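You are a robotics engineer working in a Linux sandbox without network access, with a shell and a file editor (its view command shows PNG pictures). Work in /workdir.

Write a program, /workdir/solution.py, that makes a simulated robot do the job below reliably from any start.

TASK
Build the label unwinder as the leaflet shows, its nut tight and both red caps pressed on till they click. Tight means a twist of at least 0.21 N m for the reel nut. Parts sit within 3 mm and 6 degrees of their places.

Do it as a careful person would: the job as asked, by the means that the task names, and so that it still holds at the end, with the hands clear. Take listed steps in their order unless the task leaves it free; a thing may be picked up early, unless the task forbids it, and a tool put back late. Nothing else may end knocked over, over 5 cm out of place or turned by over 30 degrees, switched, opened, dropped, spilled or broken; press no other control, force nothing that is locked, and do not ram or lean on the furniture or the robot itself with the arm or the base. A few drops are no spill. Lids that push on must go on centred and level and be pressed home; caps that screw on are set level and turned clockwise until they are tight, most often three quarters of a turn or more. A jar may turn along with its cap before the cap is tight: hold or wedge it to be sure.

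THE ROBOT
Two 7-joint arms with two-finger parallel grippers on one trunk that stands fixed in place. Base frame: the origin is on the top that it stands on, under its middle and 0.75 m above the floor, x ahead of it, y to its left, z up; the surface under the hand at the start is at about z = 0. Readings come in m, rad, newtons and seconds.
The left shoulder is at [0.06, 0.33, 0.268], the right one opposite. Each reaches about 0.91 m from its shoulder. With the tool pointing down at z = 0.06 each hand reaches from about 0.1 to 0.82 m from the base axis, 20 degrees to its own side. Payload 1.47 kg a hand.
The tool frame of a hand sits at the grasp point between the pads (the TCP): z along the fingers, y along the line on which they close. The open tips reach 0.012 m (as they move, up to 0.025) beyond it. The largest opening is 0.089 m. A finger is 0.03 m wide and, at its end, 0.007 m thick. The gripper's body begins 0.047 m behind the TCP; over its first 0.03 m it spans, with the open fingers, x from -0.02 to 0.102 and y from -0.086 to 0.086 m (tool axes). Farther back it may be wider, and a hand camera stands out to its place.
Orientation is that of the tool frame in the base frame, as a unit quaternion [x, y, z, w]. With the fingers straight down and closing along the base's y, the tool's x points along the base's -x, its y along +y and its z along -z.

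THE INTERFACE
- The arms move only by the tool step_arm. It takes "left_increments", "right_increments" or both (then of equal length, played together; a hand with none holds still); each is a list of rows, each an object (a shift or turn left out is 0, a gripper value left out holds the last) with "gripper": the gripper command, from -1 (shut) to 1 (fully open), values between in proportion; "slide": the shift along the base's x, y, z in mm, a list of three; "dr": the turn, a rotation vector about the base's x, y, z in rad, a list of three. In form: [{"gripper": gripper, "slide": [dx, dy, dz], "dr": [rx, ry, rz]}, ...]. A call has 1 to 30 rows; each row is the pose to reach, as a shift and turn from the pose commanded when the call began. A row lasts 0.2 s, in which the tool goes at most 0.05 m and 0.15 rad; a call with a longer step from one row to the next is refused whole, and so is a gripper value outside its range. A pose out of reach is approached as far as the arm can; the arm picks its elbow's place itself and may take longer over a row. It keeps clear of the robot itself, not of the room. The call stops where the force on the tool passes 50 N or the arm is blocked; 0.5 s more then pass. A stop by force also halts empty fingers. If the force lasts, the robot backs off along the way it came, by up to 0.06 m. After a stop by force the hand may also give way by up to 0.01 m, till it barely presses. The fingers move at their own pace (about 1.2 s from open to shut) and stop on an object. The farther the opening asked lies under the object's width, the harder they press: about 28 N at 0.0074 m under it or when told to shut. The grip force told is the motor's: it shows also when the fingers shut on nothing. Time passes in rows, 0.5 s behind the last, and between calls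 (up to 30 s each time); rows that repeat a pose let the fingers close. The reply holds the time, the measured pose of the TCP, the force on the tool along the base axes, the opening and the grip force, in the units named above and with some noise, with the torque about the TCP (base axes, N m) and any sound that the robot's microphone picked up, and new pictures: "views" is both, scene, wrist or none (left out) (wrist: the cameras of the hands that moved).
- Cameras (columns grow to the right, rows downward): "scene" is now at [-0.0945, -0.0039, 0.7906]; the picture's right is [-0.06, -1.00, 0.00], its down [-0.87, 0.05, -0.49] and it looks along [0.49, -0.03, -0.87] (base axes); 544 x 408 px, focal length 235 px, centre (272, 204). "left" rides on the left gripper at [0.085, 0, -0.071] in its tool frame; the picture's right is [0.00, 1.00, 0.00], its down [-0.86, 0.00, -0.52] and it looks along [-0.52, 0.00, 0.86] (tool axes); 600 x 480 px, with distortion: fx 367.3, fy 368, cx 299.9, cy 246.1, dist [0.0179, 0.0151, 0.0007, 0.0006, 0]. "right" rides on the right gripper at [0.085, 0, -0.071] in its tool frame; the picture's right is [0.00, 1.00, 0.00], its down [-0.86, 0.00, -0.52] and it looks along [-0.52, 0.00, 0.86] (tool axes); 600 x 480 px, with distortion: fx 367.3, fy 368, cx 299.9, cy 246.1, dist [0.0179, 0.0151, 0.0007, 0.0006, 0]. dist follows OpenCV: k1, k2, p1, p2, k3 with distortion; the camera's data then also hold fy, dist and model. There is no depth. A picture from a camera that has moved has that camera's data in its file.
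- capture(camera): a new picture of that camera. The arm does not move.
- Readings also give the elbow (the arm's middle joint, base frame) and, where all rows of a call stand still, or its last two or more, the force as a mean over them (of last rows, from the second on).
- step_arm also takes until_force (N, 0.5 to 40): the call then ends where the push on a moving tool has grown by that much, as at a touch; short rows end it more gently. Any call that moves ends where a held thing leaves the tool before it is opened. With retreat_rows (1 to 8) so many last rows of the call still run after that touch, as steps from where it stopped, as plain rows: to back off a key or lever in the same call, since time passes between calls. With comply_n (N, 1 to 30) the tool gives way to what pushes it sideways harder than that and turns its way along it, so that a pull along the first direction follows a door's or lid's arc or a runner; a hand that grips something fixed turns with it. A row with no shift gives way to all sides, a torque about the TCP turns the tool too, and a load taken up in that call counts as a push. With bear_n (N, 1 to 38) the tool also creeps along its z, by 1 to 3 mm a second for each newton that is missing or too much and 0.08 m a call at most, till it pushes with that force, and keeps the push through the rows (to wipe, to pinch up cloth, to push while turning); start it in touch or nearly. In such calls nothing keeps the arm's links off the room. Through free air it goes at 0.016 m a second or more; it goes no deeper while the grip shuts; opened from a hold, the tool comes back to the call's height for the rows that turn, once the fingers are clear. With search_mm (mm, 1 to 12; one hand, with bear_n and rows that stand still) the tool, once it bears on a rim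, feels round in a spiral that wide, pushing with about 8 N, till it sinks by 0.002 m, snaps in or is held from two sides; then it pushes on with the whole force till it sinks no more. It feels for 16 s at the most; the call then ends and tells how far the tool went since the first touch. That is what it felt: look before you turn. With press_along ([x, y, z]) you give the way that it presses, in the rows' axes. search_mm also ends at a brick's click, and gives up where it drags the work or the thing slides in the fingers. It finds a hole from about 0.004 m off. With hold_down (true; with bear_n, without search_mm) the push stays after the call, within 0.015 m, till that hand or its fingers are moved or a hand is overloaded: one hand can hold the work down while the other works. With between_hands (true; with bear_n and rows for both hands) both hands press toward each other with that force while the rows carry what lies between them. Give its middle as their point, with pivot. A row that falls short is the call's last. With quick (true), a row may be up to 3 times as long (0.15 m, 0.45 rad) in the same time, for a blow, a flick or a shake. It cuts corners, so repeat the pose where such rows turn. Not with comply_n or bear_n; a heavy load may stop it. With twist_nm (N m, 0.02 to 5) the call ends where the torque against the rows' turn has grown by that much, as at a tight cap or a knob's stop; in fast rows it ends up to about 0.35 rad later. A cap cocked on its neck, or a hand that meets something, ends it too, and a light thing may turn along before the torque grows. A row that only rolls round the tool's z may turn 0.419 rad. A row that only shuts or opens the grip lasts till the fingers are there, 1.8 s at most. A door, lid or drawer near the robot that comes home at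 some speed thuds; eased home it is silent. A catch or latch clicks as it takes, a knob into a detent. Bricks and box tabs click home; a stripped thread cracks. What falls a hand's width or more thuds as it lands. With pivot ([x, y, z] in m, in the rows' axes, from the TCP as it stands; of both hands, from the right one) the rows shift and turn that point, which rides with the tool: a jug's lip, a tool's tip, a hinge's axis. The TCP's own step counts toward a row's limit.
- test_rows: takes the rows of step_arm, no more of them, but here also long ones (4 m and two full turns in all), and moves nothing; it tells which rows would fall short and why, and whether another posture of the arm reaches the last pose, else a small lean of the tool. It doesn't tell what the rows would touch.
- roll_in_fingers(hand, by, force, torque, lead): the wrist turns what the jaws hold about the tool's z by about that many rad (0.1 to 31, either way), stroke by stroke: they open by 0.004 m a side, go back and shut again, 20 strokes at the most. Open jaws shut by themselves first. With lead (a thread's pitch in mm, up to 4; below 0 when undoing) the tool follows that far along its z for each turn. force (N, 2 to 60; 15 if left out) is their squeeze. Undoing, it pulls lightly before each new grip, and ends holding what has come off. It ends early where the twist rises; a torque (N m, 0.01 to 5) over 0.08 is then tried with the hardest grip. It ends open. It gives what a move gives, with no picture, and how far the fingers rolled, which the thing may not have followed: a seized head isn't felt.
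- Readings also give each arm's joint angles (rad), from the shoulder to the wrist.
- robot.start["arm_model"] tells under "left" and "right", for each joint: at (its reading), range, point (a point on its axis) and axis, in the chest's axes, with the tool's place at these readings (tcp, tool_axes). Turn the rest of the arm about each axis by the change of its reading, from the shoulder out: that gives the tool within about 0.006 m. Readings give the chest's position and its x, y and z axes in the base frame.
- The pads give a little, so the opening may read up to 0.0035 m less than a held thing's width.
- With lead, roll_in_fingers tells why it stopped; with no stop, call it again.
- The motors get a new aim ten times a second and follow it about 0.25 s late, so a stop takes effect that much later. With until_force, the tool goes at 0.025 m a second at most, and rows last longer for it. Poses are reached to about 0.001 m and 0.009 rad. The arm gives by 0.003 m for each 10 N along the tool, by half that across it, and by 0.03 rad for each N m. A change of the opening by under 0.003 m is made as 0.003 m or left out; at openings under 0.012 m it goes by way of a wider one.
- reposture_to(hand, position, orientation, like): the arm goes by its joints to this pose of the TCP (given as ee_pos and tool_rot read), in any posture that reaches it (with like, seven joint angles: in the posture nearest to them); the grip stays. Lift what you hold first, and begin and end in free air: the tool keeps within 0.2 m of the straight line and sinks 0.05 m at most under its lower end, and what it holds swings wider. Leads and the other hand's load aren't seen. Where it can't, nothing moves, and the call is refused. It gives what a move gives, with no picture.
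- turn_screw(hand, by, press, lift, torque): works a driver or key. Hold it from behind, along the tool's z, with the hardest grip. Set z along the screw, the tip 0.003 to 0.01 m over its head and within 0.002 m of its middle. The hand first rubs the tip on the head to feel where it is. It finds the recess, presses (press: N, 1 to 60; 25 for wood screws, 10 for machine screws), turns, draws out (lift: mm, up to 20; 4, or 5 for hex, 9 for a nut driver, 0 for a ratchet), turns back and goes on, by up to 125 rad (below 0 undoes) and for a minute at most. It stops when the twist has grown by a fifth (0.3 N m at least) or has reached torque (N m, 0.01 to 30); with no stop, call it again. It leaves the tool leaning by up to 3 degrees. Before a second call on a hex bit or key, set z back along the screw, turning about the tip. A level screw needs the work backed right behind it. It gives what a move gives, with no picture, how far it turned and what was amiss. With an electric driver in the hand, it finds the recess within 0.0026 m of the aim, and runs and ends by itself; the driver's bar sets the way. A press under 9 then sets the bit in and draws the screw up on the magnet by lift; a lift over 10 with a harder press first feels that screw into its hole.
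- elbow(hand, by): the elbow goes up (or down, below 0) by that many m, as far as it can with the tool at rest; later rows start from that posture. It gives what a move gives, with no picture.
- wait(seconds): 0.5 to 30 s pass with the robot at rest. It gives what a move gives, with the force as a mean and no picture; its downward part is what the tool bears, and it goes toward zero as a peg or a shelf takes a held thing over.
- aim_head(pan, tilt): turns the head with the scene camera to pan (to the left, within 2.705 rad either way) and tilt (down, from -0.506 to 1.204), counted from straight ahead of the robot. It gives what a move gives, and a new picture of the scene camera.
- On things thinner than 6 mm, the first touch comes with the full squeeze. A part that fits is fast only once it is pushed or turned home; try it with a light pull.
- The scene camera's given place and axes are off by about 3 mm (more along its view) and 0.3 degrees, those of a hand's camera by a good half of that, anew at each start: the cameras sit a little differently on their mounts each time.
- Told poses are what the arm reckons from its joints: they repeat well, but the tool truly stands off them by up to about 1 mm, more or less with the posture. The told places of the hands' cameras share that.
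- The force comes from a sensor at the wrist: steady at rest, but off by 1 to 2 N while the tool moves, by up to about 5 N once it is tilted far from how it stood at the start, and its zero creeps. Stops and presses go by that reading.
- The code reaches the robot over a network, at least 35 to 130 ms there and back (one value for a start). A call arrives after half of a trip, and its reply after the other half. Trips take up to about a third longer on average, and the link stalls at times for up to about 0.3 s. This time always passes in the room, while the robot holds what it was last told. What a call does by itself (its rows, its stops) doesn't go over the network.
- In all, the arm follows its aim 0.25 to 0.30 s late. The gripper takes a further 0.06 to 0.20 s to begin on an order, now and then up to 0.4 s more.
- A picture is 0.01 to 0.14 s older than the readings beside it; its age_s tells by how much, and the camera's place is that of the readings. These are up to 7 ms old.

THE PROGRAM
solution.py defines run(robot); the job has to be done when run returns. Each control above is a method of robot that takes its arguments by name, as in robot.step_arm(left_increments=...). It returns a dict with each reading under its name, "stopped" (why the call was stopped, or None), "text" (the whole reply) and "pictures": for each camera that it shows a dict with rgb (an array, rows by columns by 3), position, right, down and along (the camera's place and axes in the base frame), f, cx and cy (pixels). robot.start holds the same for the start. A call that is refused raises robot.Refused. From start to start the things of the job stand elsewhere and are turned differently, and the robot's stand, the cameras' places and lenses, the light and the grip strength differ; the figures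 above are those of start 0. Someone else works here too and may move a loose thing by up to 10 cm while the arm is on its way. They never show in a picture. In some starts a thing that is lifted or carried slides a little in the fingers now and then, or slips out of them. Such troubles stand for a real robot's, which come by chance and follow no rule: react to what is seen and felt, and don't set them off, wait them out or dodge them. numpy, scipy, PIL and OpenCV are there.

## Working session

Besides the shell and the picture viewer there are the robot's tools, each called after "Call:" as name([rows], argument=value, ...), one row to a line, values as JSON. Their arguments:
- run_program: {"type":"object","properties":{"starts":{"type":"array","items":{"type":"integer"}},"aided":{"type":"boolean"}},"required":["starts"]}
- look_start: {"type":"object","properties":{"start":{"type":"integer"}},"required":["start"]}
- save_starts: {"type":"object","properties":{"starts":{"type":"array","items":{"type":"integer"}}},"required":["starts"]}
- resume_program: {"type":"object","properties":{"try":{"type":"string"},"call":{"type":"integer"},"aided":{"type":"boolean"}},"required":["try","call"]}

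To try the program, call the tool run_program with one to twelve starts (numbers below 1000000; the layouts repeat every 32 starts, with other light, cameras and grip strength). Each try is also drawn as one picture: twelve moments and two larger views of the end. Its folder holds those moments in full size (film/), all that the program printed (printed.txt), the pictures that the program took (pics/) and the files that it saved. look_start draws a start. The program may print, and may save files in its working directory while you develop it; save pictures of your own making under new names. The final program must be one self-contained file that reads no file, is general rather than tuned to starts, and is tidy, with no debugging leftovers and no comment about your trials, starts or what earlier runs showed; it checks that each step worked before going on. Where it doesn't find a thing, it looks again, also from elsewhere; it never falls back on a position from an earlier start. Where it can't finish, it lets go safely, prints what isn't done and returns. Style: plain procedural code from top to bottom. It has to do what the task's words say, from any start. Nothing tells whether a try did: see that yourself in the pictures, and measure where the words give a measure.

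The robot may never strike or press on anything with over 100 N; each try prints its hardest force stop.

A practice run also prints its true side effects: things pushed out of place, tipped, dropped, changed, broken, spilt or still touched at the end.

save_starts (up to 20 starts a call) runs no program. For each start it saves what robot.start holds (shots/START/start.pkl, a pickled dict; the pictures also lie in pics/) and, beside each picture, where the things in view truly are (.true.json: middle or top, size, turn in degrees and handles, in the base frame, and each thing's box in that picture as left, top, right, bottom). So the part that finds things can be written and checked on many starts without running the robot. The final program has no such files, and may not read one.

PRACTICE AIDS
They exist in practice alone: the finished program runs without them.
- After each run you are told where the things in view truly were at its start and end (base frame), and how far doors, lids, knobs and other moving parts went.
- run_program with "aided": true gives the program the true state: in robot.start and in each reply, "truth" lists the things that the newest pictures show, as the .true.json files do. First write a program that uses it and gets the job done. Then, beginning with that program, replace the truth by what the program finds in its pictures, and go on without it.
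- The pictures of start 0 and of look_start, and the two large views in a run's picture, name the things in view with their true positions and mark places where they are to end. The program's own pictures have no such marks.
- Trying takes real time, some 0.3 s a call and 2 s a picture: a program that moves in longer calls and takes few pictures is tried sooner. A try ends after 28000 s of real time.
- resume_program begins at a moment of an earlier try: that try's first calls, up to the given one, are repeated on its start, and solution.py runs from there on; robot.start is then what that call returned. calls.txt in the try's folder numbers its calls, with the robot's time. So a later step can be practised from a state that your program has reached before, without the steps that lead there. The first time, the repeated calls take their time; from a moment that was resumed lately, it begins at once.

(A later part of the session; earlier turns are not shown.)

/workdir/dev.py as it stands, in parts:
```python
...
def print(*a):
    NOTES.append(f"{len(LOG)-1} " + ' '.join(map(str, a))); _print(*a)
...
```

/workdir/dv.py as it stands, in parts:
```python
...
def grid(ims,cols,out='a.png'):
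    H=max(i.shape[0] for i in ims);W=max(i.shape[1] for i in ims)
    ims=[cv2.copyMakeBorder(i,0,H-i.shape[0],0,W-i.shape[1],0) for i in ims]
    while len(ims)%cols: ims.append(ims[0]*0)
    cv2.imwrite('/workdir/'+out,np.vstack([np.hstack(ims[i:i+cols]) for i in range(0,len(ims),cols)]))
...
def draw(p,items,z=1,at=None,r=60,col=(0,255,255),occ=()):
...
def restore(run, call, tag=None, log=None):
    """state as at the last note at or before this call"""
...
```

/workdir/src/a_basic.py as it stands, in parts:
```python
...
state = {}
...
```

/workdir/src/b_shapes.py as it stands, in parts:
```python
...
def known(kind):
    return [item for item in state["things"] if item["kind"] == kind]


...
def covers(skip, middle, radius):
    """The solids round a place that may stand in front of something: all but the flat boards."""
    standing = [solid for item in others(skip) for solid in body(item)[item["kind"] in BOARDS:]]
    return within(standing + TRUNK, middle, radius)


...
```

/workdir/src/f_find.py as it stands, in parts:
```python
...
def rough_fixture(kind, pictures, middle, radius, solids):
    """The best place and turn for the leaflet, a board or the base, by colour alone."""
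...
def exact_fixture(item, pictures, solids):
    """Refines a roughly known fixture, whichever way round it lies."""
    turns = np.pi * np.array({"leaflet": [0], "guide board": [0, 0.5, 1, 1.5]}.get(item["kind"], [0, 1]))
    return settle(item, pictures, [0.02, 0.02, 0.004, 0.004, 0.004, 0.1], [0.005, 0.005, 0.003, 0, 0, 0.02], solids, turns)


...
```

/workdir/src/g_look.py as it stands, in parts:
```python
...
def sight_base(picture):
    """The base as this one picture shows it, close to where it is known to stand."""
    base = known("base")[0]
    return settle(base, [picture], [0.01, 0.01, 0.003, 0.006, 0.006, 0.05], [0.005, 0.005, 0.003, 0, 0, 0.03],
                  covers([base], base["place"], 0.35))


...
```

```bash
cd /workdir && cat src/i_work.py dev.py dv.py sm.py; python3 sm.py 018
```

```text
# ---------------------------------------------------------------- taking and setting down

def holding(hand):
    load = state["load"][hand]
    return load is not None and abs(opening_of(hand) - GRIPS[load["kind"]][0] + 0.001) < 0.0035


def in_world(hand):
    """The held part in the base frame."""
    load, (tcp, frame) = state["load"][hand], pose_of(hand)
    return thing(load["kind"], tcp + frame @ load["place"], frame @ load["frame"])


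def measure_load(hand, picture):
    """Sees how the part really sits between the fingers."""
    if not holding(hand):
        raise Trouble(f"the {state['load'][hand]['kind']} has left the fingers")
    load, (tcp, frame) = state["load"][hand], picture["tool"]
    half, tip = GRIPS[load["kind"]][0] / 2, tip_reach(opening_of(hand))
    fingers = [box([-0.015, low, tip - 0.06], [0.015, low + 0.01, tip]) for low in (half, -half - 0.01)]
    own = dict(picture, position=(picture["position"] - tcp) @ frame, axes=frame.T @ picture["axes"],
               clear=np.pad(np.ones(np.subtract(picture["clear"].shape, 8), np.float32), 4))
    swivel = 0.01 if load["kind"] == "plate" else 0.04
    seen = settle(load, [own], [0.004, 0.001, 0.001, 0.005, swivel, 0.005], [0.004, 0.0005, 0.003, 0, 0.1, 0], fingers)
    note("load", seen, load)
    load.update(seen)


def let_go(hand):
    """Opens the fingers a little; the part is noted where it was left."""
    item = in_world(hand)
    set_opening(hand, GRIPS[item["kind"]][0] + RELEASE)
    state["load"][hand] = None
    state["things"].append(item)
    return item


def pick_up(item, grip):
    """Takes a part as planned, after a last look at it from right above."""
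    hand, frame, kind = use(grip["hand"]), grip["frame"], item["kind"]
    travel(hand, grip["joints"])
    set_opening(hand, grip["opening"])
    seen = settle(item, [snap(hand)], [0.005, 0.005, 0.0003, 0.01, 0.01, 0.05], [0.004, 0.004, 0, 0, 0, 0.05],
                  covers([item], item["place"], 0.2) + within(floors(), item["place"], 0.1))
    note("hover", seen, item)
    if seen["support"] < (0.3 if kind == "plate" else 0.5) or length(seen["place"] - item["place"]) > 0.006:
        item["sure"] = False
        raise Trouble(f"the {kind} is not where it was")
    place = grip["place"] + (seen["place"] - item["place"]) * [1, 1, 0]
    for back in (0.02, 0):
        reply = glide(hand, place - back * frame[:, 2], frame, until_force=3, rest=1)
        if reply["stopped"]:
            break
    if length(pose_of(hand)[0] - place) < 0.0025:
        play(hand, [dict(gripper=-1)])
        tcp, facing = pose_of(hand)
        state["load"][hand] = dict(grip["load"], place=grip["load"]["place"] + (place - tcp) @ facing * [1, 0, 1])
    note("grip", hand, pose_of(hand)[0] - place, opening_of(hand), reply["stopped"])
    if not holding(hand):
        state["load"][hand], item["sure"] = None, False
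        state["failed grips"].append((grip["place"], frame))
        set_opening(hand, grip["opening"])
        glide(hand, place - HOVER * frame[:, 2], frame)
        raise Trouble(f"the fingers did not get round the {kind}")
    state["things"] = others([item])
    shift(hand, 0.025 * UP, step=0.008)
    shift(hand, (HOVER - 0.025) * UP, rest=1)
    measure_load(hand, snap(hand))
    return hand


def set_down(hand, seat):
    """Leaves the held part on a free spot, on its foot if that can be done."""
    options = resting_places(hand, state["load"][hand], seat)
    rest = next((option for option in options[:20] if route(hand, option["joints"])), None)
    if rest is None:
        raise Trouble(f"there is no place to set the {state['load'][hand]['kind']} down")
    note("set down", rest["place"], np.degrees(rest["lean"]), rest["drop"], rest["cost"])
    travel(hand, rest["joints"])
    glide(hand, rest["place"] + 0.012 * UP, rest["frame"])
    glide(hand, rest["place"] - 0.001 * UP, rest["frame"], until_force=2, step=0.002)
    if not holding(hand):
        raise Trouble(f"the {state['load'][hand]['kind']} has left the fingers")
    item = let_go(hand)
    shift(hand, -HOVER * rest["frame"][:, 2], step=0.012)
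    item["sure"] = False


def take(kind, seat):
    """Gets a part of this kind into a hand that can fit it, setting it down and gripping it anew if need be."""
    for _ in range(5):
        for item in [item for item in known(kind) if "seat" not in item]:
            if not item["sure"] and not inspect(item):
                state["last seen"][kind] = item["place"]
        loose = [item for item in known(kind) if "seat" not in item]
        if not loose:
            search(kind, state["last seen"].get(kind, known("base")[0]["place"]))
            continue
        plans = [(item, grip) for item in loose for grip in [plan_grip(item, seat)] if grip]
        if not plans:
            raise Trouble(f"there is no way to take the {kind}")
        item, grip = min(plans, key=lambda plan: plan[1]["cost"])
        note("plan", item, grip["hand"], grip["direct"], np.degrees(grip["load"]["slant"]), grip["load"]["place"], grip["opening"], grip["cost"])
        hand = pick_up(item, grip)
        if grip["direct"]:
            return hand
        set_down(hand, seat)
    raise Trouble(f"the {kind} does not come to stand upright")


# ---------------------------------------------------------------- fitting

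# Offsets along the tool's x and y at which a part is tried in turn when it does not go on at once.
TRIALS = 0.001 * np.array(sorted(([x + y % 2 / 2, 0.8 * y, 0] for x in range(-4, 4) for y in range(-2, 3)),
                                 key=lambda offset: np.hypot(offset[0], 1.7 * offset[1])))


def line_up(hand, seat):
    """Finds, by one picture of both, the pose in which the held part just meets its spindle, pin or slot."""
    load = state["load"][hand]
    plan = next((plan for plan in fittings(hand, load, seat) if route(hand, plan["joints"])), None)
    if plan is None:
        raise Trouble(f"the {hand} hand cannot bring the {load['kind']} to its place")
    travel(hand, plan["joints"])
    picture = snap(hand)
    measure_load(hand, picture)
    base = sight_base(picture)
    note("base", base, known("base")[0])
    if base["support"] < 0.45:
        find_base(hand, 0.14)
        raise Trouble("the base is not where it was")
    frame = upright(load, plan["yaw"] + wrap(bearing(base["frame"][:, 0]) - bearing(known("base")[0]["frame"][:, 0])))
    move_base(base["place"], base["frame"])
    return point_of(base, entry_of(seat)) + depth_below(load["kind"], np.eye(3)) * UP - frame @ load["place"], frame


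def lower(hand, aim, frame):
    """Lowers the tool slowly to the aim or till it meets something. Gives the height that is left."""
    left = pose_of(hand)[0][2] - aim[2]
    for short in np.append(np.arange(left - 0.027, 0.002, -0.027), 0):
        if glide(hand, aim + short * UP, frame, until_force=3.5, step=0.001)["stopped"]:
            break
    return pose_of(hand)[0][2] - aim[2]


def feel_in(hand, entry, frame):
    """Tries the held part on its post or slot, at the seen place and round it, till it sinks in."""
    glide(hand, entry + 0.015 * UP, frame)
    for trial, offset in enumerate(TRIALS):
        aim = entry + frame @ offset
        glide(hand, aim + 0.002 * UP, frame, until_force=6, step=0.003)
        sunk = 0.0055 - lower(hand, aim - 0.0055 * UP, frame)
        note("tap", offset, (pose_of(hand)[0] - entry) @ frame)
        if sunk > 0.0038:
            return True
        if trial == 0:
            # The camera looks at a slant, so an error in height goes with one along the tool's x.
            entry = entry - sunk * (UP + 0.6 * frame[:, 0])
    return False


def slide_on(hand, seat):
    """Lowers the held part onto its spindle or pin or into the slot, as far as the hand can go with it."""
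    entry, frame = line_up(hand, seat)
    load = state["load"][hand]
    end = entry[2] - entry_of(seat)[2] - depth_below(load["kind"], np.eye(3)) + release_height(load, seat)
    for attempt in range(8 * feel_in(hand, entry, frame)):
        aim = pose_of(hand)[0] * [1, 1, 0] + (end - 0.001) * UP
        left = lower(hand, aim, frame) - 0.001
        note("left", left, pose_of(hand)[0] - entry, state["reading"][hand + "_force"])
        if left < 0.0025 and holding(hand):
            return
        if attempt % 2:
            shift(hand, 0.0015 * UP + 0.6 * frame @ TRIALS[attempt // 2 + 1])
        else:
            play(hand, [{}] * 3, bear_n=5, comply_n=1, press_along=[0, 0, -1])
    shift(hand, (entry[2] + 0.015 - pose_of(hand)[0][2]) * UP, step=0.004)
    raise Trouble(f"the {load['kind']} did not go on")


def withdraw(hand):
    shift(hand, (0.165 - pose_of(hand)[0][2]) * UP, step=0.02, rest=1)


def confirm(hand, item, seat):
    """Checks by a picture from above that the part has come to its seat."""
    picture = snap(hand)
    state["things"] = others([item])
    base = known("base")[0]
    item.update(place=point_of(base, seat), frame=base["frame"])
    solids = covers([], item["place"], 0.2)
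    state["things"].append(item)
    base = sight_base(picture)
    seen = settle(dict(item, place=point_of(base, seat)), [picture], [0.001, 0.001, 0.004, 0.03, 0.03, 0.03],
                  [0.001, 0.001, 0.004, 0, 0, 0], solids)
    miss = (seen["place"] - base["place"]) @ base["frame"] - seat
    note("confirm", seen["support"], base["support"], miss)
    if seen["support"] < 0.3 or length(miss) > 0.003:
        item["sure"] = False
        raise Trouble(f"the {item['kind']} is not on its seat")
    item["seat"] = seat
    move_base(base["place"], base["frame"])


def tighten(hand, nut):
    """Screws the nut down from the start of the thread until the twist is well above what tight asks for."""
    tcp, frame = pose_of(hand)
    middle = (nut["place"] + point_of(known("base")[0], SPINDLE)) / 2
    glide(hand, np.append(middle[:2], tcp[2]), hand_frame(bearing(frame[:, 0])), until_force=3, step=0.002)
    for turns in (3, 3, 2, 1):
        reply = command("roll_in_fingers", hand=hand, by=2 * np.pi * turns, force=20, torque=0.32, lead=1.25)
        note("roll", pose_of(hand)[0] - tcp, reply["fingers rolled"], reply["stopped"], reply.get("heard"))
        if reply["stopped"]:
            break
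    if "torque asked" not in str(reply["stopped"]):
        raise Trouble("the nut does not get tight")


def press_cap(hand, cap, clicks):
    """Presses the cap home with the shut fingertips, harder and harder until there is a further click."""
    shift(hand, (cap["place"][2] + 0.013 + tip_reach(0) - pose_of(hand)[0][2]) * UP, step=0.01)
    play(hand, [dict(gripper=-1)])
    glide(hand, cap["place"] + (0.012 + tip_reach(0)) * UP, pose_of(hand)[1])
    shift(hand, -0.01 * UP, until_force=3, step=0.001)
    for force in (15, 26, 38, 38):
        if state["clicks"] == clicks:
            play(hand, [{}] * 8, bear_n=force)
            note("press", force, pose_of(hand)[0], state["reading"].get(hand + "_mean force"))
    shift(hand, 0.015 * UP, step=0.005)
    if state["clicks"] == clicks:
        print("no click")


def fit_part(hand, kind, seat):
    """Puts the held part in its place and makes it fast."""
    clicks = state["clicks"]
    slide_on(hand, seat + dict(nut=0.007, cap=0.002).get(kind, 0) * UP)
    item = let_go(hand)
    if kind == "nut":
        tighten(hand, item)
    if kind == "cap":
        press_cap(hand, item, clicks)
    withdraw(hand)
    confirm(hand, item, seat)


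def recover():
    """After a mishap: notes a part that has slipped out of a hand as astray."""
    for hand in HANDS:
        if state["load"][hand] and not holding(hand):
            state["last seen"][state["load"][hand]["kind"]] = in_world(hand)["place"]
            state["load"][hand] = None


# ---------------------------------------------------------------- the job

STEPS = ([(kind, np.append(SPINDLE[:2], height)) for kind, height in
          (("bush", 0.022), ("disc", 0.0385), ("roll", 0.052), ("disc", 0.0835), ("nut", 0.102))]
         + [(kind, np.append(pin[:2], height)) for kind, height in (("roller", 0.0435), ("cap", 0.080)) for pin in PINS]
         + [("plate", np.append(SLOT[:2], 0.046))])


def do_step(kind, seat):
    for _ in range(6):
        try:
            hand = next((hand for hand in HANDS if state["load"][hand]), None) or take(kind, seat)
            fit_part(hand, kind, seat)
            return
        except Trouble as trouble:
            print(f"Trying again: {trouble}.")
            recover()
    raise Trouble(f"the {kind} could not be fitted")


def run(robot):
    state.update({"robot": robot, "reading": robot.start, "arm_model": robot.start["arm_model"],
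                  "chest": np.array(robot.start["chest position"]), "things": [], "load": dict.fromkeys(HANDS),
                  "mount": {}, "table colour": {}, "active": "right", "failed grips": [], "last seen": {},
                  "clicks": 0})
    done = 0
    try:
        survey()
        for kind, seat in STEPS:
            do_step(kind, seat)
            done += 1
        print("The unwinder is built.")
    except Trouble as trouble:
        print(f"Stopped: {trouble}. Not fitted: {', '.join(kind for kind, _ in STEPS[done:])}.")


# ================= DEV
import pickle, time, traceback
np.set_printoptions(precision=1, suppress=True, linewidth=200)
LOG = []; NOTES = []; T0 = time.time(); _print = print
def print(*a):
    NOTES.append(f"{len(LOG)-1} " + ' '.join(map(str, a))); _print(*a)
def _fmt(x, ref=None):
    if isinstance(x, dict):
        s = f"{x['kind']} {x['place']*1000} ax{x['frame'][:,2].round(2).tolist()} s={x.get('support',0):.2f}"
        return s
    if isinstance(x, (np.ndarray,)): return str(x*1000)
    if isinstance(x, (float, np.floating)): return f"{x:.4g}"
    if isinstance(x, str): return x[:70]
    return str(x)
def note(*a):
    if len(a) == 3 and isinstance(a[1], dict) and isinstance(a[2], dict):
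        s = f"{a[0]} {a[1]['kind']} s={a[1].get('support',0):.2f} d={(a[1]['place']-a[2]['place'])*1000} rot={np.degrees(turn_between(a[2]['frame'],a[1]['frame']))}"
    else: s = ' '.join(_fmt(x) for x in a)
    NOTES.append(f"{len(LOG)-1} {s}")
    STATES.append((len(LOG)-1, a[0], pickle.dumps({k: v for k, v in state.items() if k not in ('robot', 'pictures', 'reading')})))
STATES = []
class Spy:
    def __init__(s, robot):
        s._r = robot; s.start = robot.start; s.Refused = robot.Refused; LOG.append(('start', {}, s._slim(robot.start)))
    def _slim(s, r):
        r = dict(r); r['pictures'] = {k: {**v, 'rgb': cv2.imencode('.png', v['rgb'][:, :, ::-1])[1]} for k, v in r.get('pictures', {}).items()}
        return r
    def __getattr__(s, n):
        def f(**k):
            r = getattr(s._r, n)(**k); LOG.append((n, k, s._slim(r)))
            if r.get('heard'): NOTES.append(f"{len(LOG)-1} HEARD {r['heard']}")
            return r
        return f
_run = run
def run(robot):
    try: _run(Spy(robot))
    except Exception: NOTES.append(traceback.format_exc()); raise
    finally:
        NOTES.append(f"real {time.time()-T0:.0f}s cpu {time.process_time():.0f}s")
        pickle.dump(LOG, open('log.pkl', 'wb')); pickle.dump(STATES, open('states.pkl', 'wb')); open('notes.txt', 'w').write('\n'.join(NOTES) + '\n')
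import glob,pickle,cv2,numpy as np,os,sys
for f in sorted(glob.glob('/workdir/src/[a-y]_*.py')): exec(compile(open(f).read(),f,'exec'))
np.set_printoptions(precision=4,suppress=True,linewidth=200)
def load(run):
    d=glob.glob(f'/workdir/runs/{run}*')[0] if not os.path.exists(str(run)) else run
    log=pickle.load(open(d+'/log.pkl','rb'))
    for n,k,r in log:
        for p in r.get('pictures',{}).values(): p['rgb']=cv2.imdecode(p['rgb'],1)[:,:,::-1].copy()
    return log
def raws(log): return [(c,p) for n,k,r in log for c,p in r.get('pictures',{}).items()]
def gam(im,g=.7): return (255*(im[:,:,::-1]/255.)**g).astype('u1').copy()
def grid(ims,cols,out='a.png'):
    H=max(i.shape[0] for i in ims);W=max(i.shape[1] for i in ims)
    ims=[cv2.copyMakeBorder(i,0,H-i.shape[0],0,W-i.shape[1],0) for i in ims]
    while len(ims)%cols: ims.append(ims[0]*0)
    cv2.imwrite('/workdir/'+out,np.vstack([np.hstack(ims[i:i+cols]) for i in range(0,len(ims),cols)]))
def rawproj(p,X):
    d=np.array(X)-p['position']; x=np.stack([d@p['right'],d@p['down'],d@p['along']],-1)
    K=np.array([[p['f'],0,p['cx']],[0,p.get('fy',p['f']),p['cy']],[0,0,1]])
    return cv2.projectPoints(x.reshape(-1,3),np.zeros(3),np.zeros(3),K,np.array(p.get('dist',[0.]*5),float))[0][:,0]
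def rawray(p,uv):
    K=np.array([[p['f'],0,p['cx']],[0,p.get('fy',p['f']),p['cy']],[0,0,1]])
    x=cv2.undistortPoints(np.array([[uv]],float),K,np.array(p.get('dist',[0.]*5),float))[0,0]
    return np.array(p['position']),unit(x[0]*np.array(p['right'])+x[1]*np.array(p['down'])+p['along'])
def tri(obs):
    A=0;b=0
    for p,uv in obs:
        o,d=rawray(p,uv);M=np.eye(3)-np.outer(d,d);A=A+M;b=b+M@o
    X=np.linalg.solve(A,b); return X,[np.round(rawproj(p,X)[0]-uv,1) for p,uv in obs]
DATA=sorted(glob.glob('/workdir/runs/00[89]_start*'))
DATA=[d for d in DATA if os.path.exists(d+'/tags.pkl')]
def dataset(d):
    log=load(d); tags,th=pickle.load(open(d+'/tags.pkl','rb')); P=raws(log)[3:]
    state.update(reading=log[0][2],arm_model=log[0][2]['arm_model'],chest=np.array([0,0,.268]),things=th,load=dict(left=None,right=None))
    return [(t if t!='scene' else ('scene',None),c,p) for t,(c,p) in zip(tags,P)],th
def crop(p,X,r,z):
    u=rawproj(p,[X])[0]; return cv2.resize(cv2.getRectSubPix(gam(p['rgb']),(2*r,2*r),(float(u[0]),float(u[1]))),None,fx=z,fy=z,interpolation=cv2.INTER_CUBIC)
def developed(d,M=None):
    """-> list of (tag,picture), truth things; sets state"""
    log=load(d); tags,th=pickle.load(open(d+'/tags.pkl','rb'))
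    state.clear(); state.update({'arm_model':log[0][2]['arm_model'],'chest':np.array([0,0,.268]),'things':[],'load':dict(left=None,right=None),'mount':M or {},'table colour':{}})
    out=[]
    for n,k,r in log[1:]:
        if 'left_ee_pos' in r: state['reading']=r
        for c,p in r.get('pictures',{}).items():
            t=tags[len(out)]; out.append((t if t!='scene' else ('scene',None),develop(c,p)))
    return out,th
def draw(p,items,z=1,at=None,r=60,col=(0,255,255),occ=()):
    im=gam(p['rgb']); o=np.zeros(2)
    if at is not None:
        u=project(p,np.array(at))[0].round(); o=u-r; im=cv2.getRectSubPix(im,(2*r+1,2*r+1),(float(u[0]),float(u[1])))
    im=cv2.resize(im,None,fx=z,fy=z,interpolation=cv2.INTER_CUBIC)
    for it in items:
        X,_,_,_,seen=match_edges(it['kind'],it['place'][None],it['frame'][None],p,2,occ)
        for u in project(p,X[seen])[0]:
            v=((u-o+.5)*z-.5).round().astype(int)
            if 0<=v[0]<im.shape[1] and 0<=v[1]<im.shape[0]: im[v[1]:v[1]+1+(z>2.5),v[0]:v[0]+1+(z>2.5)]=col
    return im
def note(*a): pass
def restore(run, call, tag=None, log=None):
    """state as at the last note at or before this call"""
    d=sorted(glob.glob(f'/workdir/runs/{run}*'))[0]
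    log=log or load(d); S=[s for s in pickle.load(open(d+'/states.pkl','rb')) if s[0]<=call and (tag is None or s[1]==tag)]
    state.clear(); state.update(pickle.loads(S[-1][2]))
    first=next(i for i,(n,k,r) in enumerate(log) if n=='capture')
    def rd(i): return next(log[j][2] for j in range(i,-1,-1) if 'left_ee_pos' in log[j][2])
    def pic(i):
        keep=state.get('reading'); state['reading']=rd(i); (c,p),=log[i][2]['pictures'].items(); q=develop(c,p); state['reading']=keep; return q
    state['reading']=rd(call); state['pictures']=[pic(first)]
    return log,pic
# short summary of runs
import sys,glob,re
for d in sorted(glob.glob(f'/workdir/runs/{sys.argv[1]}*')):
    out=[];cur=''
    for l in open(d+'/notes.txt'):
        w=l.split()
        if len(w)<2: continue
        t=w[1]
        if t=='plan':
            m=re.search(r'(left|right) (True|False) (\S+)',l); cur+=f" |{w[0]} {w[2]}:{m[1][0]}"+('' if m[2]=='True' else f'*{float(m[3]):.0f}')
        elif t=='tap': cur+='.'
        elif t=='left': cur+='v'
        elif t=='press': cur+='p'
        elif t=='confirm': cur+=f"c{float(w[2]):.1f}"
        elif t in('Trying','Stopped:','no') or 'Error' in l or t=='HEARD' and 'snap' not in l: cur+=f" <{l.strip().replace('Trying again: ','')[:70]}>"
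        elif w[0]=='real': cur+=' '+l.strip()
    print(d.split('/')[-1],cur)
018_start10  |18 bush:r.vvvc0.9 |42 disc:r.vvc0.7 |65 roll:r.vc0.8 |85 disc:r.vvc0.7 |105 nut:r <114 the nut has left the fingers.> |129 nut:r.vc0.7 |153 roller:r.vc0.9 |173 roller:r.vc1.0 |193 cap:r.vpc0.9 |217 cap:r........................................ <311 the cap did not go on.>.vppc0.9 |327 plate:r.vc0.8 real 1485s cpu 29s
018_start17  |17 bush:r.vc0.9 |37 disc:r.vc0.8 |57 roll:r.vvc0.9 |79 disc:r.vc0.8 |98 nut:l..vc0.7 |129 roller:l.vc0.9 |149 roller:l.vc0.9 |177 cap:r..........vpc0.9 |223 cap:r*-110 |244 cap:l*75 |264 cap:l..vpc0.9 |290 plate:r........................................ <385 the plate did not go on.>..vc0.7 real 1615s cpu 35s
018_start2  |32 bush:r.vc0.9 |54 disc:r.vc0.8 |83 roll:r.vvvvvvvv <118 the roll did not go on.>.vvvc0.8 |133 disc:r.vc0.7 |152 nut:r..vc0.8 |176 roller:r*55 |197 roller:r.....vvc0.8 |229 roller:r*65 |250 roller:l.vc0.9 |270 cap:r.....vppc0.9 |305 cap:r..vppc0.9 |332 plate:r*0 <KeyError: 'plate'> real 1450s cpu 47s
018_start3  |29 bush:l*20 |47 bush:l.vvvvvvvv <78 the bush did not go on.>.vc0.9 |89 disc:l.vc0.9 |114 roll:r.vc0.8 |136 disc:r.vc0.7 |155 nut:r...vc0.8 |181 roller:r.vc0.9 |201 roller:r.....vc0.9 |229 cap:r <240 the right arm did not get through: stopped (right hand): the held > |240 cap:r..vppc0.9 |272 cap:r........................................ <365 the cap did not go on.>........................................ <449 the cap did not go on.>........................................ <533 the cap did not go on.>........................................ <617 the cap did not go on.>........................................ <701 the cap did not go on.>........................................ <785 the cap did not go on.> <785 Stopped: the cap could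 not be fitted. Not fitted: cap, plate.> real 2878s cpu 36s
018_start4  |28 bush:r.vc0.9 |50 disc:r.vvc0.8 |77 roll:r.vc0.8 |99 disc:l.vc0.8 |124 nut:l*-35 |142 nut:l..vc0.8 |166 roller:l...vvc0.9 |191 roller:l.vvc0.9 |212 cap:l..vppc0.9 |239 cap:l.vppc0.9 |264 plate:r.vc0.8 real 1241s cpu 33s
018_start41  |18 bush:r.vvvvvvvv <49 the bush did not go on.>.vvvvvc0.9 |68 disc:r.vvvvvvvv <99 the disc did not go on.>.vc0.7 |110 roll:r.vvvvvc0.8 |138 disc:r.vvvvvc0.7 |164 nut:r.....vc0.7 |194 roller:r....vvvvc0.8 |224 roller:r...vvc0.9 <268 the base is not to be found.> <285 the base is not to be found.> <303 the base is not to be found.> <320 the base is not to be found.> <338 the base is not to be found.> <355 the base is not to be found.> <355 Stopped: the cap could not be fitted. Not fitted: cap, cap, plate.> real 1424s cpu 64s
```

```bash
cd /workdir && cat runs/018_start41/notes.txt | cut -c1-170 | head -150
```

```text
3 fixture leaflet [426.  28.   0.] ax[0.0, 0.0, 1.0] s=2.22
3 fixture base [ 346. -108.    0.] ax[0.0, 0.0, 1.0] s=1.21
3 fixture reel board [166.  88.   0.] ax[0.0, 0.0, 1.0] s=1.12
3 fixture guide board [ 526. -252.    0.] ax[0.0, 0.0, 1.0] s=1.15
14 spot cap [ 486.3 -231.3   16. ] ax[0.0, 0.0, 1.0] s=0.89
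14 spot cap [ 594.2 -285.5   15.3] ax[0.06, 0.0, 1.0] s=0.86
14 spot roller [ 416.6 -221.    35.5] ax[0.0, 0.0, 1.0] s=0.77
14 spot roller [ 571.2 -214.8   35.5] ax[0.0, 0.0, 1.0] s=0.77
14 spot nut [ 514.1 -195.6   16. ] ax[0.0, 0.0, 1.0] s=0.89
18 spot disc [104.9 175.1  18.5] ax[0.0, 0.0, 1.0] s=0.73
18 spot disc [221.7  84.3  18.5] ax[0.0, 0.0, 1.0] s=0.79
18 spot roll [66.6 81.3 29. ] ax[0.0, 0.0, 1.0] s=0.82
18 spot bush [127.9   4.   14. ] ax[0.0, 0.0, 1.0] s=0.86
18 plan bush [127.9   4.   14. ] ax[0.0, 0.0, 1.0] s=0.86 right True 0 [ 0.   0.  21.2] 0.048 0.6879
21 hover bush s=0.88 d=[-0.7 -0.5  0.1] rot=[0.1 0.1 0. ]
24 grip right [-0.1 -0.2  0.4] 0.0296 None
27 load bush s=0.69 d=[0.  0.4 0.3] rot=[ 0.  0. -0.]
29 load bush s=0.71 d=[-0.4  0.1  0. ] rot=[ 0.  -0.1  0. ]
29 base base s=0.76 d=[-0.1 -0.1 -0.1] rot=[-0.  -0.1 -0.1]
32 tap [0. 0. 0.] [-0.1 -0.4  5.4]
33 left 0.06159 [ -0.2   0.2 -10.3] [-0.7, 0.5, -1.1]
35 left 0.05749 [  0.    0.3 -14.4] [-0.3, 0.4, 0.0]
37 left 0.05729 [  0.1   0.4 -14.6] [0.0, -0.5, 0.4]
39 left 0.05729 [ -0.1   0.3 -14.6] [-0.4, -0.4, 0.5]
41 left 0.05749 [ -0.2  -0.1 -14.4] [-0.3, -0.1, 0.5]
43 left 0.05749 [ -0.3  -0.1 -14.4] [-0.5, -0.6, 0.6]
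45 left 0.05759 [ -0.2   0.1 -14.3] [0.1, 0.0, 0.1]
47 left 0.05759 [ -0.2   0.1 -14.3] [-0.5, -0.6, 0.5]
49 Trying again: the bush did not go on.
51 load bush s=0.69 d=[-0.1 -0.2  0.2] rot=[ 0. -0.  0.]
51 base base s=0.75 d=[ 0.1  0.4 -0.1] rot=[-0.1 -0.1 -0. ]
54 tap [0. 0. 0.] [-0.1  0.1  6. ]
55 left 0.05744 [  0.    0.1 -14.6] [-0.1, -0.3, 0.4]
57 left 0.05744 [ -0.1   0.  -14.6] [-0.5, -0.4, 0.5]
59 left 0.05744 [ -0.3   1.1 -14.6] [-0.2, -0.3, 0.3]
61 left 0.05694 [ -0.3   0.9 -15.1] [-0.1, -0.3, -0.7]
65 left -0.0007575 [ -0.3  -0.1 -72.8] [-1.1, 2.2, -0.1]
68 confirm 0.8906 0.7195 [0.6 0.1 0.6]
68 plan disc [221.7  84.3  18.5] ax[0.0, 0.0, 1.0] s=0.79 right True 0 [ 0.  0. 24.] 0.04 0.1865
71 hover disc s=0.68 d=[-0.2 -0.7 -0. ] rot=[ 0.1 -0.1 -0. ]
74 grip right [-0.3 -0.   0. ] 0.0237 None
77 load disc s=0.70 d=[-0.3  0.4  0.2] rot=[ 0.1  0.3 -0. ]
79 load disc s=0.74 d=[0.2 0.4 0.1] rot=[ 0.1  0.1 -0. ]
79 base base s=0.68 d=[-0.   0.2 -0.1] rot=[-0.1 -0.2  0.2]
82 tap [0. 0. 0.] [ 0.5 -0.3  5.4]
83 left 0.06488 [  0.3  -0.2 -14. ] [-0.1, -0.4, 0.3]
85 left 0.06438 [  0.2  -0.  -14.5] [0.0, -0.4, -0.1]
87 left 0.06458 [  0.4   0.2 -14.3] [-0.1, -0.4, 0.2]
89 left 0.06418 [  0.2   0.1 -14.7] [0.1, -0.3, -0.2]
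91 left 0.06448 [  0.2  -0.8 -14.4] [-0.3, 0.1, 0.2]
93 left 0.06398 [  0.1  -0.6 -14.9] [-0.1, -0.2, -0.3]
95 left 0.06468 [  0.4  -0.3 -14.2] [0.2, -0.1, 0.4]
97 left 0.06428 [  0.2  -0.3 -14.6] [0.0, -0.1, -0.2]
99 Trying again: the disc did not go on.
101 load disc s=0.73 d=[-0.1 -0.3 -0.2] rot=[-0.  -0.1  0. ]
101 base base s=0.69 d=[ 0.   0.2 -0.2] rot=[-0.1 -0.2 -0. ]
104 tap [0. 0. 0.] [-0.4  0.2  5.2]
107 left -0.0009152 [ -0.5  -0.1 -79.6] [-0.1, -0.3, -0.4]
110 confirm 0.7201 0.7272 [-0.2 -0.5  0.4]
110 plan roll [66.6 81.3 29. ] ax[0.0, 0.0, 1.0] s=0.82 right True 0 [ 0.  0. 20.] 0.072 0.7993
113 hover roll s=0.74 d=[ 0.5 -0.2  0.1] rot=[-0.  0. -0.]
116 grip right [-0.6  0.   0.1] 0.0551 None
119 load roll s=0.69 d=[ 0.1  0.4 -0.4] rot=[ 0.1  0.1 -0. ]
121 load roll s=0.73 d=[-0.1  0.2 -0.4] rot=[ 0.   0.2 -0. ]
121 base base s=0.76 d=[ 0.3  0.2 -0. ] rot=[-0.1 -0.2  0.1]
124 tap [0. 0. 0.] [ 0.1 -0.6  5.7]
127 left 0.01896 [  0.5   0.3 -58. ] [0.1, -0.5, 0.9]
129 left 0.01896 [  0.7   0.4 -58. ] [-0.3, -0.7, 0.9]
131 left 0.01886 [  0.4   0.9 -58.1] [-0.3, -0.9, 0.2]
133 left 0.01886 [  0.4   1.  -58.1] [-0.4, -0.6, 0.3]
135 left 0.0006577 [  0.5   0.4 -76.3] [-0.3, -0.6, 0.4]
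138 confirm 0.8118 0.7296 [-1.   0.1  1. ]
138 plan disc [104.9 175.1  18.5] ax[0.0, 0.0, 1.0] s=0.73 right True 0 [ 0.  0. 24.] 0.04 0.79
141 hover disc s=0.68 d=[-0.2 -0.4 -0.1] rot=[ 0.1 -0.   0. ]
144 grip right [0.3 0.4 0.1] 0.0231 None
147 load disc s=0.68 d=[-0.3  0.4  0.1] rot=[ 0.1  0.1 -0. ]
149 load disc s=0.71 d=[ 0.2  0.1 -0.1] rot=[ 0.  0. -0.]
149 base base s=0.70 d=[ 0.1 -0.4 -0. ] rot=[-0.1 -0.2  0.1]
152 tap [0. 0. 0.] [-0.  -0.4  5. ]
153 left 0.02092 [  0.4   0.2 -14.1] [-0.1, -0.4, 0.1]
155 left 0.02052 [  0.2  -0.  -14.5] [-0.1, -0.3, -0.8]
157 left 0.02082 [ -0.7   0.6 -14.2] [0.4, -0.3, 0.0]
159 left 0.02082 [ -0.6   0.6 -14.2] [-0.2, -0.6, 0.2]
161 left 0.0001208 [  0.2  -0.4 -34.9] [-0.1, -0.1, 1.2]
164 confirm 0.6501 0.716 [-0.2  0.3  0.2]
164 plan nut [ 514.1 -195.6   16. ] ax[0.0, 0.0, 1.0] s=0.89 right True 0 [ 0.   0.  21.9] 0.0435 0.5377
167 hover nut s=0.85 d=[-0.2  0.3 -0.2] rot=[-0. -0.  0.]
170 grip right [0.1 0.1 1. ] 0.0281 None
173 load nut s=0.72 d=[-0.6  0.5  0.5] rot=[-0.   0.2  0. ]
175 load nut s=0.78 d=[0.1 0.5 0. ] rot=[ 0.  0. -0.]
175 base base s=0.73 d=[ 0.1 -0.3 -0.2] rot=[-0.1 -0.1  0. ]
178 tap [0. 0. 0.] [-0.  -0.7  1. ]
180 tap [-1.  0.  0.] [-0.8  0.3  0.5]
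182 tap [1. 0. 0.] [ 0.5 -0.1  0. ]
184 tap [-0.5 -0.8  0. ] [-0.  -1.2 -0.6]
186 tap [-0.5  0.8  0. ] [-0.4  0.7  4.7]
187 left -0.0002829 [-0.9  0.5 -7.3] [0.1, -0.5, -0.4]
190 roll [ 0.1 -0.7 -3.1] 16.75 None None
191 roll [ 0.6 -0.2 -7.3] 15.71 None None
192 roll [-0.3  0.2 -8.3] 5.62 the twist at the wrist rose to the torque asked for None
194 confirm 0.7495 0.7579 [ 0.2 -0.6 -0.6]
194 plan roller [ 416.6 -221.    35.5] ax[0.0, 0.0, 1.0] s=0.77 right True 0 [-0.  0. 30.] 0.036 0.0228
197 hover roller s=0.72 d=[-0.4  0.4  0.1] rot=[-0.1 -0.1 -0. ]
200 grip right [-0.8 -0.2  0.1] 0.0192 None
203 load roller s=0.58 d=[-0.1  0.6 -0.1] rot=[ 0.2  0.3 -0. ]
205 load roller s=0.74 d=[-0.2  0.   0.6] rot=[ 0.2  0.  -0. ]
205 base base s=0.76 d=[-0.2  0.2 -0.1] rot=[ 0.  -0.1 -0. ]
208 tap [0. 0. 0.] [-0.2 -0.5  1.4]
210 tap [-1.  0.  0.] [-0.7  0.1 -0.2]
212 tap [1. 0. 0.] [ 0.7 -0.4  0.4]
214 tap [-0.5 -0.8  0. ] [-0.2 -0.3  4.5]
215 left 0.03962 [ -0.8   1.1 -26.4] [-0.4, -1.0, -0.9]
217 left 0.02762 [ -0.6   1.  -38.4] [0.0, -0.5, -0.7]
219 left 0.02372 [ -0.6   0.9 -42.3] [-0.2, -1.0, -1.0]
221 left -0.0004848 [ -0.5   0.9 -66.5] [0.2, -0.2, -0.2]
224 confirm 0.8455 0.7839 [-0.3 -0.1  1.4]
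224 plan roller [ 571.2 -214.8   35.5] ax[0.0, 0.0, 1.0] s=0.77 right True 0 [-0.  0. 30.] 0.036 0.08834
227 hover roller s=0.77 d=[-0.1 -0.2  0. ] rot=[ 0.2 -0.2 -0. ]
230 grip right [ 0.1 -0.1  0.1] 0.0192 None
233 load roller s=0.69 d=[-0.   0.5  0.1] rot=[ 0.2  0.4 -0. ]
235 load roller s=0.62 d=[-0.5 -0.4  0.5] rot=[ 0.1 -0.  -0. ]
235 base base s=0.78 d=[ 0.  -0.4  0.1] rot=[0.1 0.2 0. ]
238 tap [0. 0. 0.] [-0.3 -0.1  2.1]
240 tap [-1.  0.  0.] [ 0.1  0.6 -0.3]
242 tap [1. 0. 0.] [0.9 0.4 5. ]
244 left 0.01522 [  0.4  -0.6 -50.8] [0.2, -0.9, -0.9]
246 left -0.0005766 [  0.8  -0.5 -66.6] [0.1, -0.3, 0.3]
249 confirm 0.8576 0.7934 [-0.7 -0.4  1.2]
268 Trying again: the base is not to be found.
285 Trying again: the base is not to be found.
303 Trying again: the base is not to be found.
320 Trying again: the base is not to be found.
338 Trying again: the base is not to be found.
355 Trying again: the base is not to be found.
355 Stopped: the cap could not be fitted. Not fitted: cap, cap, plate.
real 1424s cpu 64s
```

```bash
cd /workdir && cat > q1.py <<'EOF'
from dv import *
log,pic=restore('018_start41',249)
for i in range(249,270): print(i,log[i][0],log[i][1].get('camera') or log[i][1].get('hand'))
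caps=[i for i in range(250,269) if log[i][0]=='capture']
P=[pic(i) for i in caps]
base=known('base')[0]
fitted=[t for t in state['things'] if 'seat' in t]
solids=covers([base]+fitted,base['place'],.35)
ims=[]
for k in range(0,len(P),3):
    pictures=P[k:k+3]
    rough=rough_fixture('base',pictures,base['place'],.04,solids)
    print('rough',rough['place'],rough['support'],base['place'])
    S=[exact_fixture(rough,[p],solids) for p in pictures]
    print([ (s['place'],round(s['support'],2)) for s in S])
    S2=[sight_base(p) for p in pictures]
    print([ (s['place'],round(s['support'],2)) for s in S2])
    if k==0: ims=[draw(p,[s],occ=covers([base],base['place'],.35)) for p,s in zip(pictures,S2)]
grid(ims,3)
EOF
python3 q1.py
```

```text
249 capture right
250 reposture_to right
251 reposture_to left
252 capture left
253 reposture_to left
254 capture left
255 reposture_to left
256 capture left
257 reposture_to left
258 capture left
259 reposture_to left
260 capture left
261 reposture_to left
262 capture left
263 reposture_to left
264 capture left
265 reposture_to left
266 capture left
267 reposture_to left
268 capture left
269 capture left
rough [ 0.2911 -0.1377  0.    ] 0.9455071687698364 [ 0.3311 -0.1057  0.    ]
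[(array([ 0.2916, -0.1345,  0.0065]), 0.1), (array([ 0.2956, -0.1418,  0.0024]), 0.13), (array([ 0.2952, -0.1409,  0.0007]), 0.1)]
[(array([ 0.331 , -0.1042,  0.0009]), 0.85), (array([ 0.331 , -0.1057,  0.0008]), 0.8), (array([ 0.3324, -0.1054,  0.0007]), 0.82)]
rough [ 0.2911 -0.1337  0.    ] 0.9664875268936157 [ 0.3311 -0.1057  0.    ]
[(array([ 0.2883, -0.1343, -0.0027]), 0.1), (array([ 0.2897, -0.1372,  0.0016]), 0.14), (array([ 0.2879, -0.1302,  0.0015]), 0.15)]
[(array([ 0.3325, -0.1056,  0.001 ]), 0.8), (array([ 0.331 , -0.106 ,  0.0011]), 0.77), (array([ 0.3312, -0.1046,  0.0011]), 0.79)]
rough [ 0.2911 -0.1377  0.    ] 0.9696950316429138 [ 0.3311 -0.1057  0.    ]
[(array([ 0.2874, -0.1293, -0.0019]), 0.14), (array([ 0.2873, -0.1357,  0.0013]), 0.15), (array([ 0.2903, -0.1417, -0.008 ]), 0.1)]
[(array([ 0.3311, -0.1047,  0.0006]), 0.79), (array([ 0.3309, -0.106 ,  0.0012]), 0.77), (array([ 0.3323, -0.1058,  0.0006]), 0.81)]
```

View /workdir/a.png

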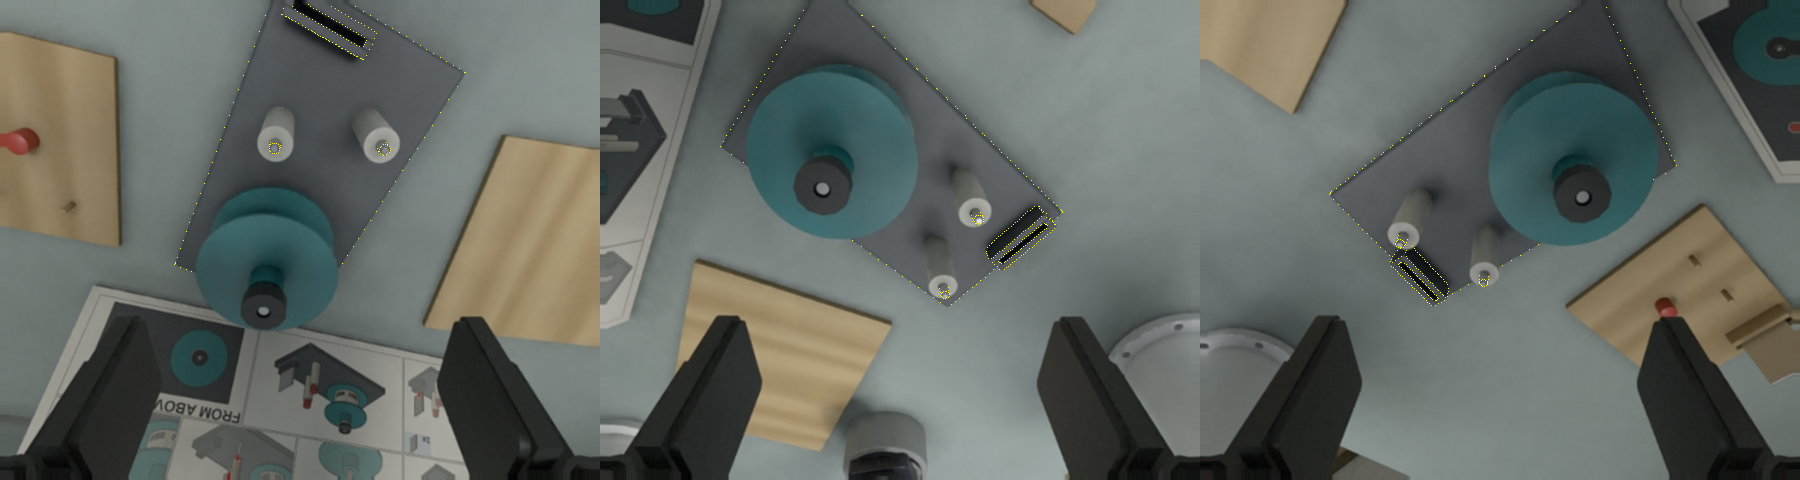

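```bash
cd /workdir && grep -A14 -E "^(217) plan" runs/018_start10/notes.txt | cut -c1-150; echo; grep -E "^(30[5-9]|31[0-9]|32[0-7]) " runs/018_start10/notes.txt | cut -c1-150; echo ---17; grep -A14 -E "^(290) plan" runs/018_start17/notes.txt | cut -c1-150;  grep -E "^(38[0-9]|39[0-9]|40[0-7]) " runs/018_start17/notes.txt | cut -c1-150; echo ---3;  grep -A34 -E "^(229) plan" runs/018_start3/notes.txt | cut -c1-150; grep -E "load|base" runs/018_start3/notes.txt | tail -12
```

```text
217 plan cap [ 680.3 -329.4    8. ] ax[0.0, 0.0, 1.0] s=0.95 right True 0 [-8.  0. 21.] 0.032 0.6043
221 hover cap s=0.89 d=[-0.6  0.6 -0. ] rot=[-0.  0. -0.]
224 grip right [-0.4  0.3 -0.3] 0.0156 None
227 load cap s=0.76 d=[-0.1 -0.9  0.3] rot=[-0.   0.3  0. ]
229 load cap s=0.66 d=[-1.1  0.2  0.6] rot=[ 0.   0.6 -0. ]
229 base base s=0.86 d=[0.4 0.3 0.5] rot=[0.  0.2 0. ]
232 tap [0. 0. 0.] [-0.7  0.2  3. ]
234 tap [-1.  0.  0.] [ 0.2 -0.1 -0.2]
236 tap [1. 0. 0.] [ 0.  -0.3 -0.9]
238 tap [-0.5 -0.8  0. ] [-0.3 -0.5 -0.7]
240 tap [-0.5  0.8  0. ] [-0.6  0.7 -1.9]
242 tap [ 0.5 -0.8  0. ] [ 0.1 -0.6 -1.1]
244 tap [0.5 0.8 0. ] [ 0.5  0.1 -0.6]
246 tap [-2.  0.  0.] [-1.7  0.9 -2. ]
248 tap [2. 0. 0.] [ 1.4 -0.7 -1.3]

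306 tap [3.  1.6 0. ] [ 2.6  0.7 -1.7]
308 tap [-4.  -1.6  0. ] [-3.4 -1.1 -1.9]
310 tap [-4.   1.6  0. ] [-4.3  1.5 -1.7]
311 Trying again: the cap did not go on.
313 load cap s=0.75 d=[-0.1 -0.3  0.5] rot=[-0.   0.4  0. ]
313 base base s=0.86 d=[ 0.1 -0.1  0.4] rot=[0.  0.2 0. ]
316 tap [0. 0. 0.] [-1.  -0.3  4.7]
317 left -0.0003524 [ 0.5  1.1 -8.4] [1.6, 2.8, 0.6]
323 press 15 [ 458.  -104.9  112.6] [-5.0, -4.0, 14.15]
324 HEARD snap
324 press 26 [ 458.4 -104.9  111.8] [-9.49, -6.62, 24.64]
327 confirm 0.9208 0.8741 [-0.1  0.3 -0. ]
327 plan plate [ 636.9 -315.9   38. ] ax[0.0, 0.0, 1.0] s=0.00 right True 0 [-0.   0.  30.4] 0.02 0.0288
---17
290 plan plate [ 358.3 -364.6   38. ] ax[0.0, 0.0, 1.0] s=0.00 right True 0 [-0.   0.  30.4] 0.02 0.5249
295 hover plate s=0.83 d=[ 0.2  0.2 -0.1] rot=[0.1 0.  0.3]
298 grip right [0.4 0.1 0.1] 0.004 None
301 load plate s=0.52 d=[-0.4  0.5 -0.1] rot=[-0.3  0.4 -0.1]
303 load plate s=0.67 d=[ 0.4 -0.6 -0.3] rot=[ 0.2  0.1 -0.1]
303 base base s=0.72 d=[-0.2  0.1  0.2] rot=[ 0.1  0.  -0.3]
306 tap [0. 0. 0.] [ 0.8  0.2 -0.4]
308 tap [-1.  0.  0.] [-1.1 -0.3  0.1]
310 tap [1. 0. 0.] [ 1.   0.1 -0.1]
312 tap [-0.5 -0.8  0. ] [-0.3 -0.6 -0.1]
314 tap [-0.5  0.8  0. ] [-0.2  0.8 -0. ]
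316 tap [ 0.5 -0.8  0. ] [ 0.6 -1.5 -0. ]
318 tap [0.5 0.8 0. ] [ 0.4  0.9 -0. ]
320 tap [-2.  0.  0.] [-1.9  0.2  0.2]
322 tap [2. 0. 0.] [ 2.4 -0.   0.1]
380 tap [3.  1.6 0. ] [2.9 1.8 0.4]
382 tap [-4.  -1.6  0. ] [-3.2 -2.   0.4]
384 tap [-4.   1.6  0. ] [-4.2  1.7  0.6]
385 Trying again: the plate did not go on.
387 load plate s=0.69 d=[ 0.1 -0.1 -0.3] rot=[ 0.2 -0.3  0. ]
387 base base s=0.73 d=[-0.3 -0.1  0.2] rot=[ 0.1  0.  -0. ]
390 tap [0. 0. 0.] [ 0.7  0.4 -0.2]
392 tap [-1.  0.  0.] [-0.9 -0.5  5.7]
393 left 0.0001287 [ -0.5  -0.3 -17.9] [-0.7, 0.3, 3.5]
396 confirm 0.7083 0.5433 [ 0.9 -0.4 -2.3]
396 The unwinder is built.
---3
229 plan cap [ 432.8 -292.8   16. ] ax[0.0, 0.0, 1.0] s=0.89 right True 0 [ 0.  0. 21.] 0.032 0.2813
233 hover cap s=0.92 d=[-0.2 -0.2 -0.1] rot=[ 0.1  0.  -0. ]
236 grip right [-0.3 -0.2  0.5] 0.0159 None
239 load cap s=0.75 d=[-0.5  0.4  0.5] rot=[ 0.   0.2 -0. ]
240 Trying again: the right arm did not get through: stopped (right hand): the held thing left the tool; the commanded pose is now the measured one.
240 plan cap [ 570.9 -383.5    8. ] ax[0.0, 0.0, 1.0] s=0.93 right True 0 [-11.   0.  21.] 0.032 0.6053
244 hover cap s=0.88 d=[ 0.   0.1 -0.1] rot=[0. 0. 0.]
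247 grip right [ 0.  -0.1  0.1] 0.0159 None
250 load cap s=0.74 d=[-0.8  0.5  0.6] rot=[-0.   0.6  0. ]
252 load cap s=0.73 d=[-0.2 -0.5  0.4] rot=[ 0.   0.1 -0. ]
252 base base s=0.66 d=[ 0.7 -0.   0.5] rot=[-0.1 -0.   0.2]
255 tap [0. 0. 0.] [-0.3 -0.6  1.8]
257 tap [-1.  0.  0.] [-0.5  0.2  5.6]
258 left -0.0005779 [-1.7  0.7 -8.6] [0.1, 0.2, 0.3]
264 press 15 [338.2 -89.3 113. ] [-3.59, -3.67, 13.92]
265 HEARD snap
265 press 26 [338.5 -89.1 112. ] [-7.56, -6.25, 24.74]
268 confirm 0.925 0.7664 [0.2 0.2 0.2]
272 spot cap [ 467.8 -170.7    8. ] ax[0.0, 0.0, 1.0] s=0.89
272 plan cap [ 467.8 -170.7    8. ] ax[0.0, 0.0, 1.0] s=0.89 right True 0 [ 0.  0. 21.] 0.032 0.2758
275 hover cap s=0.94 d=[ 0.3 -0.7  0.1] rot=[-0.  0. -0.]
278 grip right [-0.2  0.1  0.1] 0.0156 None
281 load cap s=0.74 d=[-0.5  0.5 -0.7] rot=[-0.  -0.1 -0. ]
283 load cap s=0.73 d=[ 0.2 -0.5  0.2] rot=[ 0.   0.2 -0. ]
283 base base s=0.87 d=[-0.1 -0.3 -0.2] rot=[-0.1  0.   0.1]
286 tap [0. 0. 0.] [-0.  -0.4 -1.7]
288 tap [-1.  0.  0.] [-1.2 -0.1  0. ]
290 tap [1. 0. 0.] [ 1.5 -0.  -0. ]
292 tap [-0.5 -0.8  0. ] [-0.8 -0.9  0.1]
294 tap [-0.5  0.8  0. ] [-0.6  0.9  0.1]
296 tap [ 0.5 -0.8  0. ] [ 1.  -0.7 -0. ]
298 tap [0.5 0.8 0. ] [0.  1.5 0.1]
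300 tap [-2.  0.  0.] [-1.4 -0.6  0.1]
302 tap [2. 0. 0.] [ 1.6 -0.4 -0. ]
304 tap [-1.5 -0.8  0. ] [-1.9 -0.8 -0.1]
283 load cap s=0.73 d=[ 0.2 -0.5  0.2] rot=[ 0.   0.2 -0. ]
283 base base s=0.87 d=[-0.1 -0.3 -0.2] rot=[-0.1  0.   0.1]
367 load cap s=0.72 d=[0.1 0.5 0.3] rot=[ 0.  -0.1 -0. ]
367 base base s=0.86 d=[-0.  -0.1 -0.1] rot=[-0.1  0.  -0. ]
451 load cap s=0.72 d=[ 0.3  0.  -0. ] rot=[ 0.  -0.2  0. ]
451 base base s=0.88 d=[ 0.2  0.  -0.2] rot=[-0.1  0.   0. ]
535 load cap s=0.69 d=[-0.1 -0.1  0.1] rot=[ 0.  -0.1  0. ]
535 base base s=0.87 d=[-0.  -0.1 -0.3] rot=[-0.1  0.   0. ]
619 load cap s=0.75 d=[0.  0.5 0.4] rot=[ 0.  -0.3  0. ]
619 base base s=0.87 d=[ 0.1 -0.2 -0.4] rot=[-0.1  0.  -0. ]
703 load cap s=0.73 d=[ 0.3 -0.  -0.3] rot=[ 0. -0.  0.]
703 base base s=0.87 d=[ 0.1  0.3 -0.3] rot=[-0.1  0.   0. ]
```

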